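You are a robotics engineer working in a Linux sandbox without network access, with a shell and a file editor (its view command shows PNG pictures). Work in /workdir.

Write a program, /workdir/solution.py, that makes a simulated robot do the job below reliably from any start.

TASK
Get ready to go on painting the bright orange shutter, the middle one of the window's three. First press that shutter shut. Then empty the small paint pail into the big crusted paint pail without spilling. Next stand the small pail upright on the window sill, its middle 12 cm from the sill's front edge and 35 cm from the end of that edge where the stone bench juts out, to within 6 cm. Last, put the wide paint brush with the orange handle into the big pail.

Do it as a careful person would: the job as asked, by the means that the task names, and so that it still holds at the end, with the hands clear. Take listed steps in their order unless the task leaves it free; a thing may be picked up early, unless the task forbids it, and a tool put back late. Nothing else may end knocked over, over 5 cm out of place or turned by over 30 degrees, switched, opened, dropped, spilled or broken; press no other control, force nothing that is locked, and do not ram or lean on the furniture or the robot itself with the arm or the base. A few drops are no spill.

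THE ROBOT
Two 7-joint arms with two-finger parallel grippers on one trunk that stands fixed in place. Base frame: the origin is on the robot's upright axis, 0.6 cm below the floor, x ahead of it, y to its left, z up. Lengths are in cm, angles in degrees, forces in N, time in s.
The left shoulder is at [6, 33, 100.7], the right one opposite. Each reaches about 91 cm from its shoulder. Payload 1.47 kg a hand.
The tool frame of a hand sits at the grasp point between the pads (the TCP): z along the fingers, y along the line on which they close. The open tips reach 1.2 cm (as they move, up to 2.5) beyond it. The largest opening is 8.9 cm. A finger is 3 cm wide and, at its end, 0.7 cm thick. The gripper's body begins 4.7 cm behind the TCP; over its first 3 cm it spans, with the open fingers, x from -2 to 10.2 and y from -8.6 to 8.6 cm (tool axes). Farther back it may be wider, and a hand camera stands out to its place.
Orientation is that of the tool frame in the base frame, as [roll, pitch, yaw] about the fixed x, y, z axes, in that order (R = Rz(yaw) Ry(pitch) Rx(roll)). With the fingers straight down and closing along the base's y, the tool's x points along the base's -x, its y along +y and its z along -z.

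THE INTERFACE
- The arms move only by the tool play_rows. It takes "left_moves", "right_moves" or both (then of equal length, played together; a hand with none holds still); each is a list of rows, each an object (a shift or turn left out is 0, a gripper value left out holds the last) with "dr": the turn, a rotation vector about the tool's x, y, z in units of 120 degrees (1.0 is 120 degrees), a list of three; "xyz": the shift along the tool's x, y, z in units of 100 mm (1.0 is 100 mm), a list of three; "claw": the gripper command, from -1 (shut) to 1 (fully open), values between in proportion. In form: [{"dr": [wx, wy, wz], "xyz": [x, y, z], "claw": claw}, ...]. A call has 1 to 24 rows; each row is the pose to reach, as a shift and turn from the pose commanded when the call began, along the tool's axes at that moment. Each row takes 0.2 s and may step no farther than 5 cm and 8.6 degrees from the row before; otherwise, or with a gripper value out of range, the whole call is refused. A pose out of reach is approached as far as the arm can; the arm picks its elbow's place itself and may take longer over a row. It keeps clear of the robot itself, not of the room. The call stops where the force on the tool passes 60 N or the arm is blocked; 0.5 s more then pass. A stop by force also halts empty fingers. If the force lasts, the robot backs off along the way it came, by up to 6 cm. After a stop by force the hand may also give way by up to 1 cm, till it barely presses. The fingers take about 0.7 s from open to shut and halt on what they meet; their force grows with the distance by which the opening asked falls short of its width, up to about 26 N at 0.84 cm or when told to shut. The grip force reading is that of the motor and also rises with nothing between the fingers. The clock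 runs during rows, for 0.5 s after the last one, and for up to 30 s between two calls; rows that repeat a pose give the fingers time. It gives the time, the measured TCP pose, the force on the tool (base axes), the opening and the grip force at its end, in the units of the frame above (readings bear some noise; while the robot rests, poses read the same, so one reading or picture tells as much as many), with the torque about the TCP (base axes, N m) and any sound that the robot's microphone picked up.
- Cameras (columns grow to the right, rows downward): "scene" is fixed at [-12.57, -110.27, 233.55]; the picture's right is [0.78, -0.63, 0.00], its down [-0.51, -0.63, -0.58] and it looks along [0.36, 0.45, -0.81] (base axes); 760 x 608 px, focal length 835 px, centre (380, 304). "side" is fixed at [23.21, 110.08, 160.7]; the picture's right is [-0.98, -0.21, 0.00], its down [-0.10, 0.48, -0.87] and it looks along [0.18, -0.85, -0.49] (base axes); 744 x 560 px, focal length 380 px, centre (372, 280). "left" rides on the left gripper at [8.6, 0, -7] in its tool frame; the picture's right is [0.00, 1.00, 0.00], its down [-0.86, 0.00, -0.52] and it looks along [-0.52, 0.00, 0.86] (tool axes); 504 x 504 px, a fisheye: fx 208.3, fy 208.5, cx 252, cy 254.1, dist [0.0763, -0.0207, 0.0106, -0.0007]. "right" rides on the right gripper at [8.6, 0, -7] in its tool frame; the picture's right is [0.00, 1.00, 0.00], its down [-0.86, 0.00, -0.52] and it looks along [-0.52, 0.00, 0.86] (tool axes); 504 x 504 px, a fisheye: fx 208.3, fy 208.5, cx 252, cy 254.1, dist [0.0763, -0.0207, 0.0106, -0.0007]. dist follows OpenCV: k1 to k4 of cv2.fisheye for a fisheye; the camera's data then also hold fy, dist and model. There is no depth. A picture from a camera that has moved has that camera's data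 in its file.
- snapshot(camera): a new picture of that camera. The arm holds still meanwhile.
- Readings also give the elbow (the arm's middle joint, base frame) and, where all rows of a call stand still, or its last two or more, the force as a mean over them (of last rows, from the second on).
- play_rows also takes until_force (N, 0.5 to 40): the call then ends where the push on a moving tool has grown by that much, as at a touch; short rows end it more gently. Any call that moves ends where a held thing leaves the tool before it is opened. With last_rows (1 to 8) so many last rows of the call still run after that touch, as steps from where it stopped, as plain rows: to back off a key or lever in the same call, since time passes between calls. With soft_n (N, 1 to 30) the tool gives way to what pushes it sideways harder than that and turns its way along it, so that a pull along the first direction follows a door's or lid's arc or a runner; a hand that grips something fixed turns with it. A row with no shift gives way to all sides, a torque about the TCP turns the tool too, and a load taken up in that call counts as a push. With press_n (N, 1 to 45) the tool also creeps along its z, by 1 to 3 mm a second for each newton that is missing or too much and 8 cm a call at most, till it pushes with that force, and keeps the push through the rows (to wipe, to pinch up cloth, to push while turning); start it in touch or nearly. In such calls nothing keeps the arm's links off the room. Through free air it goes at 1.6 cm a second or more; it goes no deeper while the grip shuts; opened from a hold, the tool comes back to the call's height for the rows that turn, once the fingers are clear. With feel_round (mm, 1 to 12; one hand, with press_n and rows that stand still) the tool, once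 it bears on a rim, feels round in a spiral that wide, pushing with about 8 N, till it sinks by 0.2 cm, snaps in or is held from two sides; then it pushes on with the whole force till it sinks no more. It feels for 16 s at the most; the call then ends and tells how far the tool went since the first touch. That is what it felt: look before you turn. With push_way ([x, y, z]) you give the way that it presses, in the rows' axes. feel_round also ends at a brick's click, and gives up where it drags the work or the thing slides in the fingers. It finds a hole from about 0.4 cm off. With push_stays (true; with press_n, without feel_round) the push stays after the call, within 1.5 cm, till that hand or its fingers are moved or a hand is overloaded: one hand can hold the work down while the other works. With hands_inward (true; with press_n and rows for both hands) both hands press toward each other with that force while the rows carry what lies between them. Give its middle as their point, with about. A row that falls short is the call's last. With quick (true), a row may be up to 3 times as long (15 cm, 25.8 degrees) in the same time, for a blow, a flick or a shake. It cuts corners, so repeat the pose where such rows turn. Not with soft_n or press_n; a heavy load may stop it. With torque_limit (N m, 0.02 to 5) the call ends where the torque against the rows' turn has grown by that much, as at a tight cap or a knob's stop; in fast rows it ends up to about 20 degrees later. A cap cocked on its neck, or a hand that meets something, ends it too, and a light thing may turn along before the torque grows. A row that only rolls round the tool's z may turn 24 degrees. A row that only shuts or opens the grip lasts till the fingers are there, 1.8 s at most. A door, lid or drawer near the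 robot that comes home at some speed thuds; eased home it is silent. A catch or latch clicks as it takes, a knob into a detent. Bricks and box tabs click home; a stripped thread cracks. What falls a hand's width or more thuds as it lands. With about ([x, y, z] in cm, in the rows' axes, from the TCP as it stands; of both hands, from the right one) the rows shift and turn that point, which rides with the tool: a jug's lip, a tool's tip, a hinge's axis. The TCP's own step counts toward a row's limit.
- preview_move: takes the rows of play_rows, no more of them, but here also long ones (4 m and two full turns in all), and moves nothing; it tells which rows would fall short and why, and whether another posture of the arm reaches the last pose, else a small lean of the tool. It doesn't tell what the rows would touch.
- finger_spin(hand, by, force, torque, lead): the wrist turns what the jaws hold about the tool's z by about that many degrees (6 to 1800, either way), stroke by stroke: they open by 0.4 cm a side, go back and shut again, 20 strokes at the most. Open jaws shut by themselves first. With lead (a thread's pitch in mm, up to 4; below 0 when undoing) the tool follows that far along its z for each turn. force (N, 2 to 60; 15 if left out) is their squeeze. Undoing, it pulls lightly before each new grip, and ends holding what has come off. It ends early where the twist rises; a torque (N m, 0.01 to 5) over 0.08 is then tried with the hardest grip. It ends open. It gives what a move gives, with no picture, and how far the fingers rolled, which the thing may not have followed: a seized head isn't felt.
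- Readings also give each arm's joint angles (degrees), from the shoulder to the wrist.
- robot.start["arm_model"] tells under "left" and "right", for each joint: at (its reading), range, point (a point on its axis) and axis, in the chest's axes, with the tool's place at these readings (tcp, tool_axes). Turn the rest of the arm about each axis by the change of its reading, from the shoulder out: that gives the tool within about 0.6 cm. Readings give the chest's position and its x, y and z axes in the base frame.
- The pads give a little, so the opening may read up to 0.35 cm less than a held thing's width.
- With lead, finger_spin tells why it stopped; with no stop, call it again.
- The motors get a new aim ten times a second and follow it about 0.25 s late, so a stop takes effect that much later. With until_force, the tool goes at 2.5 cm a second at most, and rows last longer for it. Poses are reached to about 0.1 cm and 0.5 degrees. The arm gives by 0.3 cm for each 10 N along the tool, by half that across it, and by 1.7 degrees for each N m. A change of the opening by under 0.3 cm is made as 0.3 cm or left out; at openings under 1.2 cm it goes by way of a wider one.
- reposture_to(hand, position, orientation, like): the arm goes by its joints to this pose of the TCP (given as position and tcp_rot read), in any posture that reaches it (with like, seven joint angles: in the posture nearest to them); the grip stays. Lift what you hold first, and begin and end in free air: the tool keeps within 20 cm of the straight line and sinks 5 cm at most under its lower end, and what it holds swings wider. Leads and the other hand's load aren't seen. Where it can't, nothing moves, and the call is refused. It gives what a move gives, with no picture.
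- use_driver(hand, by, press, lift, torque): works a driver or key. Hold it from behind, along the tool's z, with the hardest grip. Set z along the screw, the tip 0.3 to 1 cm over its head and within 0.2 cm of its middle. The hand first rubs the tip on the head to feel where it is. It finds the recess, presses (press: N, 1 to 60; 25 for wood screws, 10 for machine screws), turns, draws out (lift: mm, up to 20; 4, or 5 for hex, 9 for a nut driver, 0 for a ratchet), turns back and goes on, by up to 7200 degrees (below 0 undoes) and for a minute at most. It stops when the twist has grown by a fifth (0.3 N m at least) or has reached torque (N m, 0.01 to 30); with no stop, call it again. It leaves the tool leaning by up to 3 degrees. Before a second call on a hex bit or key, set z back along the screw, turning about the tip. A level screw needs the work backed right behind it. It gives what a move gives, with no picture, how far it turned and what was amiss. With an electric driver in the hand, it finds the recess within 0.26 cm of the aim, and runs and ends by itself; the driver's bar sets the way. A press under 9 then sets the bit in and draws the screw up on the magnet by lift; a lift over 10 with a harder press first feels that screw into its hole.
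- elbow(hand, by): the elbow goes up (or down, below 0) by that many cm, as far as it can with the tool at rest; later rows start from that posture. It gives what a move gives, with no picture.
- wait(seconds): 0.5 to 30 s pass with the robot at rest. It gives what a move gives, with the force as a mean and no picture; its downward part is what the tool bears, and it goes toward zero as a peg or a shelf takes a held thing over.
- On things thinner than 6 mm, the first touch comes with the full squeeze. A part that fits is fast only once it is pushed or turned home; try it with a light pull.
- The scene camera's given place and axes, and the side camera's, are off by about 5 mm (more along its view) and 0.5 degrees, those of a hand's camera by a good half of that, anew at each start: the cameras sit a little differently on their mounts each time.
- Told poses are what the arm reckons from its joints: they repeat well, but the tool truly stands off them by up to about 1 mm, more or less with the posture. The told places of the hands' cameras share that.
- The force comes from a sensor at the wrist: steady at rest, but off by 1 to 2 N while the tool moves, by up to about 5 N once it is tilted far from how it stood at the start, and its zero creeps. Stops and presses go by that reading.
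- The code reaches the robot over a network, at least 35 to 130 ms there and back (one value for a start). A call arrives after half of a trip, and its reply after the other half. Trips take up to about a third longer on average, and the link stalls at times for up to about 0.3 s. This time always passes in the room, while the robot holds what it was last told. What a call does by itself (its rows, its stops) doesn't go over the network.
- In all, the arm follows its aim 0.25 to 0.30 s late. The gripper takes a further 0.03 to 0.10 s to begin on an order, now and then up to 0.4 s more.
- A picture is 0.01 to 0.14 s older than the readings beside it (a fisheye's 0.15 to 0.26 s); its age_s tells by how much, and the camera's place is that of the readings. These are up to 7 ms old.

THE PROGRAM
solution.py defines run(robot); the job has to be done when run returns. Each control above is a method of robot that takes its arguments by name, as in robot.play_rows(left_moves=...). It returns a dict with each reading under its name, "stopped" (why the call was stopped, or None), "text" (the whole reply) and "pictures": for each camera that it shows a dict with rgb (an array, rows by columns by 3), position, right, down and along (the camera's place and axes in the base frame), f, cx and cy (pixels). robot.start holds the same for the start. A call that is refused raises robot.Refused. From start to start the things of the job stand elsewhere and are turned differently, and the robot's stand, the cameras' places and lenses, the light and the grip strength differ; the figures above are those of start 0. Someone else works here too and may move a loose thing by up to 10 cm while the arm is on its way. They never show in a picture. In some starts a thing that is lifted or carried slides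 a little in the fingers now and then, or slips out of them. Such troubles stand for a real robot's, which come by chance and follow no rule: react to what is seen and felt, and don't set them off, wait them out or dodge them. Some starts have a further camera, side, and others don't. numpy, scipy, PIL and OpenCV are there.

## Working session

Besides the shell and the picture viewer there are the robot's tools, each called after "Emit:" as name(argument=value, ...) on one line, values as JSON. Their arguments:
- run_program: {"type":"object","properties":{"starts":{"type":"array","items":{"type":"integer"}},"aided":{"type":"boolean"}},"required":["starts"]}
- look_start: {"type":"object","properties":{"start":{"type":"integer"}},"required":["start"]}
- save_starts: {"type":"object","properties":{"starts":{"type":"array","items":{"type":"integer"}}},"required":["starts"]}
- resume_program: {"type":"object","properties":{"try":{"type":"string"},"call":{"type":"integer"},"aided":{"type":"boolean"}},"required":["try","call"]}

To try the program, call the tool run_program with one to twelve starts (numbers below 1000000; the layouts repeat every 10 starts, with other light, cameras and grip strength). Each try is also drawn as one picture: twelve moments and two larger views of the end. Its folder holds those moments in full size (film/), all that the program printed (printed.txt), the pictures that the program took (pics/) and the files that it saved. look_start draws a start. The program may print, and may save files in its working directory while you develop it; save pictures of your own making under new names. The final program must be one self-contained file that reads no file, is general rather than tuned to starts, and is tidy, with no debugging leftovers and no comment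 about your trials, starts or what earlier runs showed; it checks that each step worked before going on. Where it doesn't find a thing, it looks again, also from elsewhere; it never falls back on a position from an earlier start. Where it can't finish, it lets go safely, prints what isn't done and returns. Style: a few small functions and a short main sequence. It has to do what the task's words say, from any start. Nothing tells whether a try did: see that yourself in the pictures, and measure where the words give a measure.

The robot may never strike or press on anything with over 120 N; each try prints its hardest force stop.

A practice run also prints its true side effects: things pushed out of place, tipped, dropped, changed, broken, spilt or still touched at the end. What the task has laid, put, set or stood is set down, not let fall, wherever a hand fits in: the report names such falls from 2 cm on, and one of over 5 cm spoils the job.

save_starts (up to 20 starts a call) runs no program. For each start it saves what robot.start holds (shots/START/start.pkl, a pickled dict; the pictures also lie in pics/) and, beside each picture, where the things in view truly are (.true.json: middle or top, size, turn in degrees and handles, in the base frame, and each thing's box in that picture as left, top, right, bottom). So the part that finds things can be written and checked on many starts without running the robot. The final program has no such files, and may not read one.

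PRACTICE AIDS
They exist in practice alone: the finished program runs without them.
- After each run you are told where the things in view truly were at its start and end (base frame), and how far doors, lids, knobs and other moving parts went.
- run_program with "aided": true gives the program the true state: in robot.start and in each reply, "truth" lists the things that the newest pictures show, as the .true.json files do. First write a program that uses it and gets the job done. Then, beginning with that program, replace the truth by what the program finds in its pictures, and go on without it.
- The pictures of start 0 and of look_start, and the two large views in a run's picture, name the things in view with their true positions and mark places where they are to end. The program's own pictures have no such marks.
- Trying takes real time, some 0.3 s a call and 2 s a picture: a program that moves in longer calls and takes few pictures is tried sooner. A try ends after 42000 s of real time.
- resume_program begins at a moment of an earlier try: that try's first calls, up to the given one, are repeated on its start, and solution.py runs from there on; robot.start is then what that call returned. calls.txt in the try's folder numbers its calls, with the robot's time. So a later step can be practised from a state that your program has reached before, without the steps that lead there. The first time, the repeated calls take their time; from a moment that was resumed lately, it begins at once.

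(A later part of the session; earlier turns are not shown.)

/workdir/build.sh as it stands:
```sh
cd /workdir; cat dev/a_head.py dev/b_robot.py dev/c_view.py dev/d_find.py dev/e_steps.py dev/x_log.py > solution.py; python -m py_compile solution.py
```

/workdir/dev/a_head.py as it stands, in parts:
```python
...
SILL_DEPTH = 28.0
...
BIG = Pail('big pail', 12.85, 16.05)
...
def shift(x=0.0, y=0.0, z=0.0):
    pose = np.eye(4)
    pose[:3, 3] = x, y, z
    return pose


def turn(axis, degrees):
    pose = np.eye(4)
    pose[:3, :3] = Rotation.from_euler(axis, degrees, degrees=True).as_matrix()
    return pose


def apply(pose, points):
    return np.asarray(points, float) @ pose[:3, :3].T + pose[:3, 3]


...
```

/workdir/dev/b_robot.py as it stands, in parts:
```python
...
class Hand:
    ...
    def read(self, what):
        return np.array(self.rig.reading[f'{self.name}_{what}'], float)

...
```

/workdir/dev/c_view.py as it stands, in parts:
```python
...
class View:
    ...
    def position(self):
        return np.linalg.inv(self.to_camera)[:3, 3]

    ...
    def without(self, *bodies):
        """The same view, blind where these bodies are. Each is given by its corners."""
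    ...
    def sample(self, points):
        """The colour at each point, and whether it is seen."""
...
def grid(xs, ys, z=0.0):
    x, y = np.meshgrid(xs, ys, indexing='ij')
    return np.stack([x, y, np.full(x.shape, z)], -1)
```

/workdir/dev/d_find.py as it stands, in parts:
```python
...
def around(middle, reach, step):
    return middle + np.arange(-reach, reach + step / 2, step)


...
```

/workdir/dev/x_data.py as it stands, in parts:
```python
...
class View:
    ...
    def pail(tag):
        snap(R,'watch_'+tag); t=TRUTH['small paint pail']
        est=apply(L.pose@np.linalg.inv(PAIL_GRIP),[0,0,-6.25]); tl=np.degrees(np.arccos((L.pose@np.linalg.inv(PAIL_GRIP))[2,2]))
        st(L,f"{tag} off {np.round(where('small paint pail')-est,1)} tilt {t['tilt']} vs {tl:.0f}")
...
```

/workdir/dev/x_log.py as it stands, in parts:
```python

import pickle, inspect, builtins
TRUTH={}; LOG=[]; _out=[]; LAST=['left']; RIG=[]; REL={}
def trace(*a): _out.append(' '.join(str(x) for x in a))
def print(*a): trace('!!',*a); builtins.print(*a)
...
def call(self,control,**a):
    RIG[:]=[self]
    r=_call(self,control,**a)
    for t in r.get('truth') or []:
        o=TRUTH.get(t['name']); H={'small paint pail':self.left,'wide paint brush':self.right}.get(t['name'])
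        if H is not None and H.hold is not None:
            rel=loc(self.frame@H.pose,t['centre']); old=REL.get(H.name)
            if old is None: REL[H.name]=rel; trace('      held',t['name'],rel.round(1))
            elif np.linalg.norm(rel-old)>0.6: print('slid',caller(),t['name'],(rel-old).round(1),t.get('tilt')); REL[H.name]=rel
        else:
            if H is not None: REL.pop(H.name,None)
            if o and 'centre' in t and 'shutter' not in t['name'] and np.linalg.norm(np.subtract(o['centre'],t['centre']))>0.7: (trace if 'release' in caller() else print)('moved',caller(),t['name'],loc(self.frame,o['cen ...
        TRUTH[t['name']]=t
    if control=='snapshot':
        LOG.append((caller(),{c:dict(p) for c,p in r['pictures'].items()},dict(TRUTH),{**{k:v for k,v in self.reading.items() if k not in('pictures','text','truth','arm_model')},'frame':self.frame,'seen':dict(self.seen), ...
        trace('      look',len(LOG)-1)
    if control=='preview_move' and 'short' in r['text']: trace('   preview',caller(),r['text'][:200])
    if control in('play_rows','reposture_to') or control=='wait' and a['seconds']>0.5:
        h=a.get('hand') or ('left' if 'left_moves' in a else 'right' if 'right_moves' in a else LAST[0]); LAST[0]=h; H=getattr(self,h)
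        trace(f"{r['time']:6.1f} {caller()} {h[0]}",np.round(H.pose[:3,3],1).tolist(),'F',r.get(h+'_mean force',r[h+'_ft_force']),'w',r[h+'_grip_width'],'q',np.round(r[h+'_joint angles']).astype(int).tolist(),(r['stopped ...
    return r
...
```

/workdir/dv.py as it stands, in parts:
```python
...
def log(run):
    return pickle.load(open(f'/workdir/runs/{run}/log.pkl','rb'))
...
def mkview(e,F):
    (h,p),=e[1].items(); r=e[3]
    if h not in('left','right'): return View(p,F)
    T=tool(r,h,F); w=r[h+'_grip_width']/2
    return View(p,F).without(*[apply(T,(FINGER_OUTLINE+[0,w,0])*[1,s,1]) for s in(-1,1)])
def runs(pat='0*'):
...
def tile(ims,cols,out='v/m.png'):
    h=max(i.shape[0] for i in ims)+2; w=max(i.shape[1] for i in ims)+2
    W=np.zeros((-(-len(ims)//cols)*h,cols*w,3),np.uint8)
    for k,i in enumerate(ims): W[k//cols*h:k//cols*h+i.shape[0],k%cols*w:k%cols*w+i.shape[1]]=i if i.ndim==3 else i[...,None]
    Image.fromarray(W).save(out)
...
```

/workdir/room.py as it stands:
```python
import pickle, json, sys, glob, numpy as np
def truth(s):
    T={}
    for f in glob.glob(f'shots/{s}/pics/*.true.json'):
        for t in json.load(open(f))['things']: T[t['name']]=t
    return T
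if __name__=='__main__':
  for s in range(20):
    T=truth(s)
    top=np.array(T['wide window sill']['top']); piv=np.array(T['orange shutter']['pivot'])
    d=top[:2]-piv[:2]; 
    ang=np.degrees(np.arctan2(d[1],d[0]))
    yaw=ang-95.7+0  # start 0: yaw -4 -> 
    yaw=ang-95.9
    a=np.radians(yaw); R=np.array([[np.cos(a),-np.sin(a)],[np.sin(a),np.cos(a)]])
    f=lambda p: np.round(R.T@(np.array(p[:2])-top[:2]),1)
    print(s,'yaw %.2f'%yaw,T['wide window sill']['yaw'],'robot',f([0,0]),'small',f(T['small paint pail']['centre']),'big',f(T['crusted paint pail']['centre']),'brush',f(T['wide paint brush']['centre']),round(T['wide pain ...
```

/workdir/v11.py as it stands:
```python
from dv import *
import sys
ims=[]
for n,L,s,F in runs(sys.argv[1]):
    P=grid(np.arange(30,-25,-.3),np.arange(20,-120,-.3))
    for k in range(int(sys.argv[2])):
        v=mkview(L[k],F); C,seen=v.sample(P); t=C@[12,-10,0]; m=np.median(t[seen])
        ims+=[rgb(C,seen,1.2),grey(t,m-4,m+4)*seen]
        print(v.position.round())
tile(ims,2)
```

```bash
cd /workdir && python - <<'E'
p='dev/x_log.py'; s=open(p).read()
s=s.replace("'shutter' not in t['name'] and np","t['name'] in ('small paint pail','crusted paint pail','wide paint brush','water spray bottle') and np")
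s=s.replace("import pickle, inspect, builtins","import pickle, inspect, builtins\nnp.set_printoptions(suppress=True)")
open(p,'w').write(s)
E
head -50 runs/010_start8/trace.txt | cut -c1-200; grep -h "note shutter" runs/010_start{20,26,4}/trace.txt; python - <<'E'
from dv import *
L,s=log('010_start8')
tile([cv2.resize(list(e[1].values())[0]['rgb'],(400,400)) for e in L[8:12]],4)
E
```

```text
   1.4 survey/unfold_arms r [17.9, -33.0, 122.9] F [0.2, 0.0, -0.1] w 8.88 q [57, -58, -12, 109, -13, 128, -137]  
   4.8 survey/unfold_arms l [31.0, 33.0, 116.0] F [-0.1, 0.4, 0.1] w 8.88 q [0, -49, 0, 126, 0, 93, 0]  
   7.8 survey/unfold_arms r [19.9, -58.0, 116.0] F [0.1, -0.1, 0.0] w 8.88 q [-57, -42, -12, 124, 11, 89, -66]  
   9.5 survey/grip l [31.0, 33.0, 116.0] F [0.03, 0.45, 0.3] w 0.0 q [0, -49, 0, 126, 0, 93, 0]  
  11.7 survey/seek_sill l [33.1, 61.0, 115.9] F [-0.1, 0.9, 0.1] w 0.0 q [1, -38, -38, 116, -10, 77, -34]  
      look 0
  14.7 survey/seek_sill l [33.0, 40.8, 116.1] F [-0.5, 0.7, 0.1] w 0.0 q [-2, -54, -10, 133, -5, 79, -10]  
      look 1
  17.5 survey/seek_sill l [33.0, 21.0, 116.0] F [-0.1, 0.8, 0.0] w 0.0 q [1, -52, 16, 131, 7, 79, 14]  
      look 2
      note big pail 1.06
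      note sill 0.4 0.8
  22.4 survey/seek_sill l [5.1, -26.9, 37.9] F [-0.6, 0.2, 0.3] w 0.0 q [2, -32, -36, 126, -5, 64, -38]  
      look 3
  25.6 survey/seek_sill l [5.0, -47.0, 38.1] F [-0.6, 0.4, 0.0] w 0.0 q [0, -51, -8, 142, -2, 67, -12]  
      look 4
  28.5 survey/seek_sill l [5.0, -67.0, 38.0] F [-0.3, 1.2, 0.2] w 0.0 q [6, -50, 18, 140, 10, 67, 12]  
      look 5
      note big pail 1.08
      note sill 0.37 0.4
  32.1 survey/seek_big_pail l [4.9, -69.4, 38.0] F [-0.3, 0.7, 0.0] w 0.0 q [12, -51, 21, 140, 12, 68, 10]  
      look 6
      note big pail 1.02
      seen big pail err [0.4 0.8]
      look 7
      note big pail 1.02
      note small pail 1.22
      seen small pail err [0.3 0.1]
  37.3 shut_shutter/seek_shutter r [0.1, -150.9, 36.1] F [0.1, -0.7, 0.3] w 8.88 q [-64, -49, -41, 138, 12, 74, -83]  
      look 8
      note shutter 0.04 -159.09 -2.0 26.1
  40.5 shut_shutter/seek_shutter r [0.1, -165.8, 36.1] F [0.7, -0.4, 0.1] w 8.88 q [-34, -18, -73, 112, 26, 75, -97]  
      look 9
      note shutter 0.05 -160.09 -2.0 26.1
  44.8 shut_shutter/seek_shutter r [-0.2, -135.9, 35.9] F [0.3, 0.0, 0.4] w 8.88 q [-88, -76, -26, 154, 16, 93, -79]  
      look 10
      note shutter 0.06 -146.09 36.0 31.5
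  50.3 shut_shutter/seek_shutter r [-0.2, -180.8, 36.0] F [0.1, -0.3, 0.3] w 8.88 q [-82, 37, -54, 69, 68, 105, -111]  
      look 11
      note shutter 0.05 -160.09 0.0 27.3
!! shut_shutter: the shutter is not to be seen
  53.2 free_hands/release/grip l [5.0, -69.4, 38.0] F [-0.36, 0.6, -0.33] w 4.59 q [12, -51, 21, 140, 12, 67, 10]  
  54.2 free_hands/release/grip r [-0.2, -180.8, 36.0] F [0.19, -0.35, 0.27] w 8.88 q [-82, 37, -54, 69, 68, 105, -111]  
  56.6 shut_shutter/seek_shutter r [-0.1, -150.9, 36.0] F [-0.2, -0.4, 0.2] w 8.88 q [-68, -46, -39, 138, 15, 75, -87]  
      look 12
      note shutter 0.07 -167.09 10.0 28.5
  60.4 shut_shutter/seek_shutter r [-0.0, -165.9, 35.9] F [0.0, -0.4, 0.3] w 8.88 q [-44, -10, -68, 111, 33, 79, -103]  
      look 13
      note shutter 0.07 -189.09 16.0 29.7
  65.3 shut_shutter/seek_shutter r [0.0, -135.9, 36.0] F [0.1, -0.4, 0.0] w 8.88 q [-89, -75, -26, 153, 17, 93, -80]  
      note shutter 0.32 -163.27 14.0 30.3
      note shutter 0.37 -163.27 14.0 30.3
      note shutter 0.36 -162.27 2.0 30.3
      note shutter 0.37 -162.33 13.0 29.1
      note shutter 0.38 -163.33 14.0 29.7
      note shutter 0.35 -162.33 1.0 29.7
      note shutter 0.4 -164.24 13.0 29.1
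      note shutter 0.37 -162.24 13.0 28.5
      note shutter 0.39 -163.24 1.0 29.1
```

View /workdir/v/m.png

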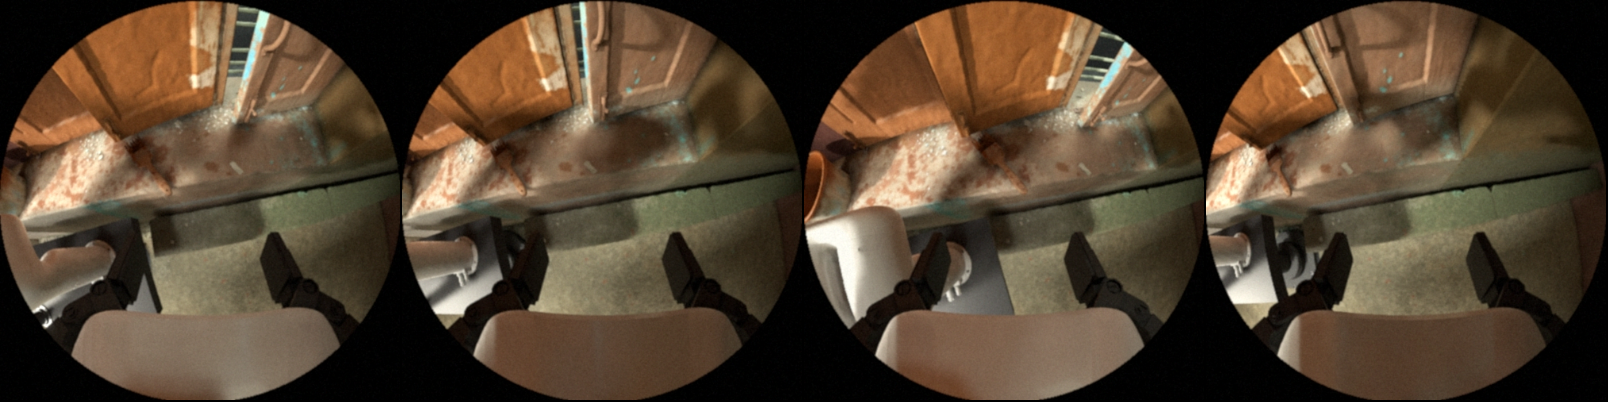

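```bash
cd /workdir && python v11.py '010_start8' 6
```

```text
[  4. -23.  54.]
[  6. -43.  54.]
[  8. -63.  54.]
[ 11. -27.  48.]
[ 11. -47.  48.]
[ 10. -67.  48.]
```

View /workdir/v/m.png

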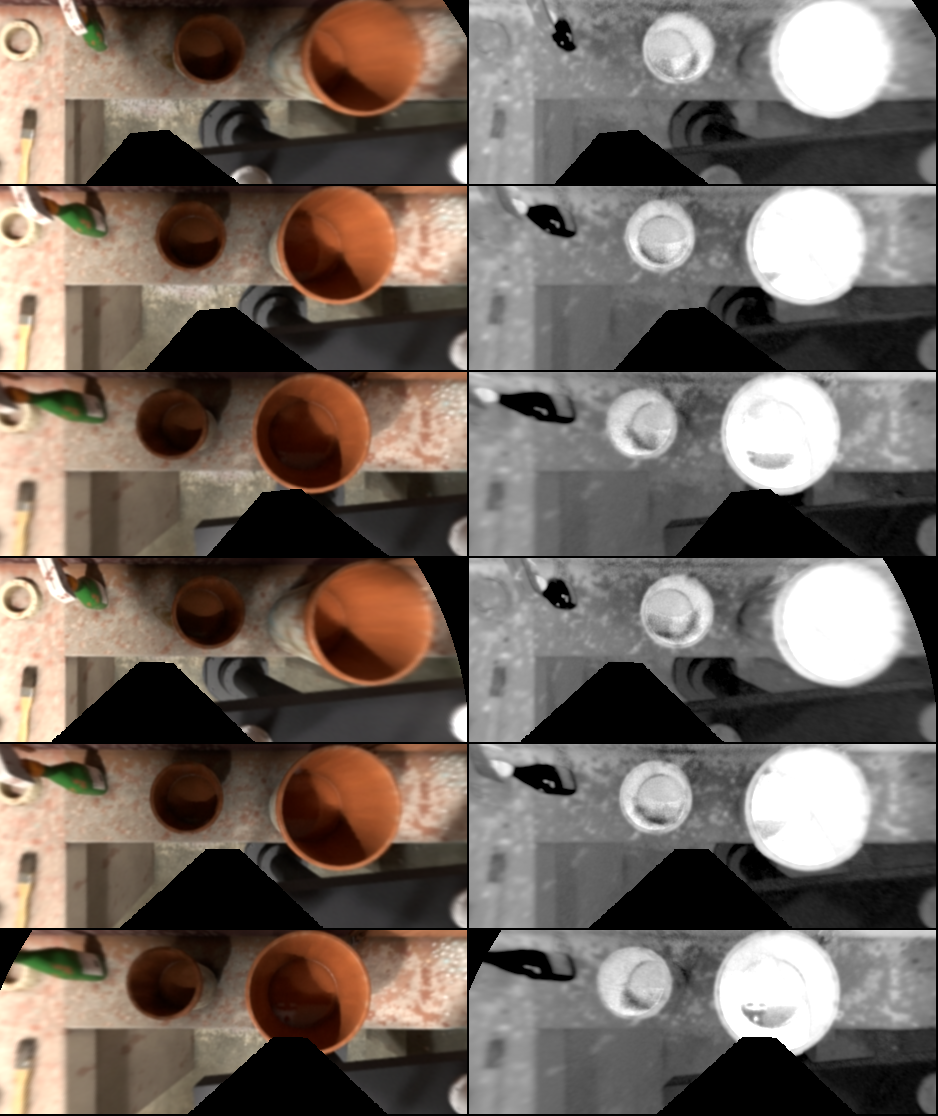

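```bash
cd /workdir && cat > v12.py <<'E'
from dv import *
import sys
def outline(pail,place):
    return [apply(shift(*place,z)@turn('z',a),[pail.radius+0.5-0.2*(pail.height-z),0,0]) for a in range(0,360,20) for z in (0,pail.height)]
def rise0(view, points, tint):
    colour, seen = view.sample(points)
    step = 5 * ndimage.gaussian_filter(colour @ tint, (2, 1), order=(1, 0), mode='nearest')
    return (np.tanh(step) * ndimage.minimum_filter1d(seen, 5, axis=0)).mean(axis=1)
def rise1(view, points, tint):
    colour, seen = view.sample(points)
    step = 5 * ndimage.gaussian_filter(colour @ tint, (2, 1), order=(1, 0), mode='nearest')
    step = step/np.hypot(1,ndimage.maximum_filter1d(abs(step),9,axis=0))
    return (step * ndimage.minimum_filter1d(seen, 5, axis=0)).mean(axis=1)
for n,L,s,F in runs(sys.argv[1]):
  for ks in (((0,1,2),(3,4,5)) if n>='010' else ((0,1),(3,4)) if n>='009' else ((0,1),)):
    V=[mkview(L[k],F) for k in ks]; T=L[1][2]; w=lambda nm: apply(np.linalg.inv(F),T[nm]['centre'])[:2]
    big=w('crusted paint pail'); out=[]
    V1=[v.without(outline(BIG,big)) for v in V]
    for VV,R in((V,rise0),(V1,rise0),(V1,rise1)):
        xs=np.arange(BIG.radius - SILL_DEPTH - 3, -1, 0.25); yaws=around(0,14,.5)
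        P=grid(xs,np.arange(-45,75))
        S=np.array([np.mean([np.sqrt(np.maximum(R(v,apply(shift(*big)@turn('z',y),P),[12,-10,0]),0)) for v in VV],0)**2 for y in yaws])
        ok=(abs(yaws)<=2.5)[:,None]&(abs(xs+big[0])<2)[None]
        i,j=np.unravel_index(np.argmax(S*~ok),S.shape)
        ys=np.arange(big[1]+25,big[1]+115,.25); P=grid(np.arange(0,-22,-.5),ys).swapaxes(0,1)
        B=np.mean([np.sqrt(np.maximum(R(v,P,[8,-5,0]),0)) for v in VV],0)**2; okb=abs(ys)<2
        out.append('%.2f/%.2f(%5.1f,%5.1f) b %.2f/%.2f(%3d)'%(S[ok].max(),S[i,j],yaws[i],xs[j]+big[0],B[okb].max(),B[~okb].max(),ys[np.argmax(B*~okb)]))
    print(n[:3],n[9:].rjust(3),ks[0],'%3d'%V[0].position[0],' | '.join(out))
E
python v12.py '0[01][09]*'
```

```text
009  20 0  -8 0.56/0.58(  0.0, -3.8) b 0.75/0.37( 11) | 0.56/0.58(  0.0, -3.8) b 0.75/0.37( 11) | 0.52/0.48(  0.5, -3.8) b 0.69/0.30( 11)
009  20 3   3 0.77/0.43( -3.0, -0.3) b 0.66/0.46( -6) | 0.63/0.35( -3.0, -0.3) b 0.66/0.46( -6) | 0.57/0.27( -3.0, -0.3) b 0.60/0.43( -6)
009  21 0 -15 0.51/0.27(  2.0,  2.2) b 0.81/0.39( 11) | 0.51/0.27(  2.0,  2.2) b 0.81/0.39( 11) | 0.47/0.25(  2.0,  2.2) b 0.73/0.32( 11)
009  21 3   6 0.73/0.38(  3.0,  0.4) b 0.74/0.26( 11) | 0.68/0.36( -3.0, -0.3) b 0.74/0.26( 11) | 0.61/0.28( -3.0, -0.3) b 0.67/0.22( 11)
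009  22 0   0 0.90/0.50(  2.0,  2.2) b 0.41/0.34( 12) | 0.77/0.37(  2.0,  2.2) b 0.41/0.34( 12) | 0.68/0.29(  2.0,  2.2) b 0.37/0.28( 12)
009  22 3  12 0.54/0.35( -3.0, -0.3) b 0.19/0.22( 12) | 0.47/0.32(  1.5,  2.2) b 0.19/0.22( 12) | 0.43/0.27(  1.5,  2.2) b 0.17/0.19( 12)
009  24 0   4 0.61/0.34(  3.0, -2.1) b 0.74/0.31( 12) | 0.47/0.24(  1.5,  2.2) b 0.74/0.31( 12) | 0.43/0.22(  1.5,  2.2) b 0.69/0.26( 12)
009  24 3   2 0.67/0.45( -3.0, -0.6) b 0.68/0.29( 11) | 0.57/0.36( -3.0, -0.6) b 0.68/0.29( 11) | 0.51/0.28( -3.0, -0.8) b 0.63/0.24( 11)
009  26 0   7 0.66/0.42(  1.5,  2.0) b 0.31/0.31( 12) | 0.53/0.27(  4.5, -2.0) b 0.31/0.31( 12) | 0.46/0.23(  1.5,  2.0) b 0.29/0.27( 12)
009  26 3   8 0.66/0.43(  3.0,  0.0) b 0.32/0.30(-35) | 0.54/0.32(  3.0,  0.0) b 0.32/0.30(-35) | 0.47/0.25(  3.0,  0.5) b 0.28/0.26(-35)
009  28 0   4 0.53/0.34( -2.0, -2.2) b 0.64/0.30( 13) | 0.51/0.27(  2.0,  2.1) b 0.64/0.30( 13) | 0.47/0.24(  2.5,  2.1) b 0.58/0.25( 13)
009  28 3   4 0.62/0.42(  6.0, -3.4) b 0.78/0.31( 13) | 0.60/0.30(  2.0,  2.1) b 0.78/0.31( 13) | 0.55/0.26(  2.5,  2.1) b 0.72/0.26( 13)
009  29 0   1 0.86/0.43(  2.0,  2.1) b 0.43/0.28( 12) | 0.86/0.39(  3.0,  0.4) b 0.43/0.28( 12) | 0.80/0.30(  2.0,  2.1) b 0.39/0.24(-28)
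009  29 3  10 0.57/0.36(  3.0,  0.1) b 0.37/0.25( 12) | 0.44/0.25(  1.5,  2.1) b 0.37/0.25( 12) | 0.38/0.22(  1.5,  2.1) b 0.32/0.22( 12)
009  34 0   4 0.65/0.34(  4.0, -1.6) b 0.72/0.31( 12) | 0.50/0.27(  1.5,  2.2) b 0.72/0.31( 12) | 0.47/0.23(  1.5,  2.2) b 0.64/0.28( 12)
009  34 3   2 0.70/0.38( -3.0,  0.4) b 0.62/0.32( 12) | 0.55/0.28( -3.0,  0.2) b 0.62/0.32( 12) | 0.50/0.22( -3.0,  0.2) b 0.54/0.28( 12)
010  20 0  -8 0.55/0.55(  0.5, -3.3) b 0.86/0.35( 11) | 0.55/0.55(  0.5, -3.3) b 0.86/0.35( 11) | 0.50/0.43(  3.5, -2.0) b 0.79/0.28( 11)
010  20 3  11 0.67/0.46( -3.0, -0.5) b 0.58/0.34( 11) | 0.56/0.32(  1.5,  2.2) b 0.58/0.34( 11) | 0.51/0.26(  1.5,  2.2) b 0.53/0.28( 11)
010  26 0  10 0.70/0.44(  3.0, -0.2) b 0.73/0.35( 11) | 0.54/0.30(  3.0, -0.5) b 0.73/0.35( 11) | 0.49/0.25(  3.0, -1.0) b 0.66/0.29( 11)
010  26 3  10 0.62/0.43(  3.0, -0.5) b 0.72/0.35( 11) | 0.45/0.30( -2.5, -2.2) b 0.72/0.35( 11) | 0.40/0.25( -2.5, -2.2) b 0.65/0.29( 11)
010   4 0   4 0.73/0.43( -3.0, -0.8) b 0.80/0.30( 13) | 0.58/0.29( -3.0, -1.1) b 0.80/0.30( 13) | 0.52/0.24( -3.0, -1.1) b 0.73/0.25( 13)
010   4 3  10 0.63/0.40( -4.0, -1.3) b 0.76/0.30( 13) | 0.55/0.28( -3.0, -1.1) b 0.76/0.30( 13) | 0.49/0.23( -3.0, -1.1) b 0.69/0.26( 13)
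010   8 0   4 0.46/0.33(  6.0, -3.7) b 0.81/0.35( 12) | 0.40/0.22(-11.5, -2.4) b 0.81/0.35( 12) | 0.35/0.19(  3.0, -1.7) b 0.75/0.30( 13)
010   8 3  11 0.39/0.36(-10.5, -2.7) b 0.77/0.37( 12) | 0.37/0.22(  1.5,  2.1) b 0.77/0.37( 12) | 0.34/0.19(  1.5,  2.3) b 0.71/0.31( 12)
```

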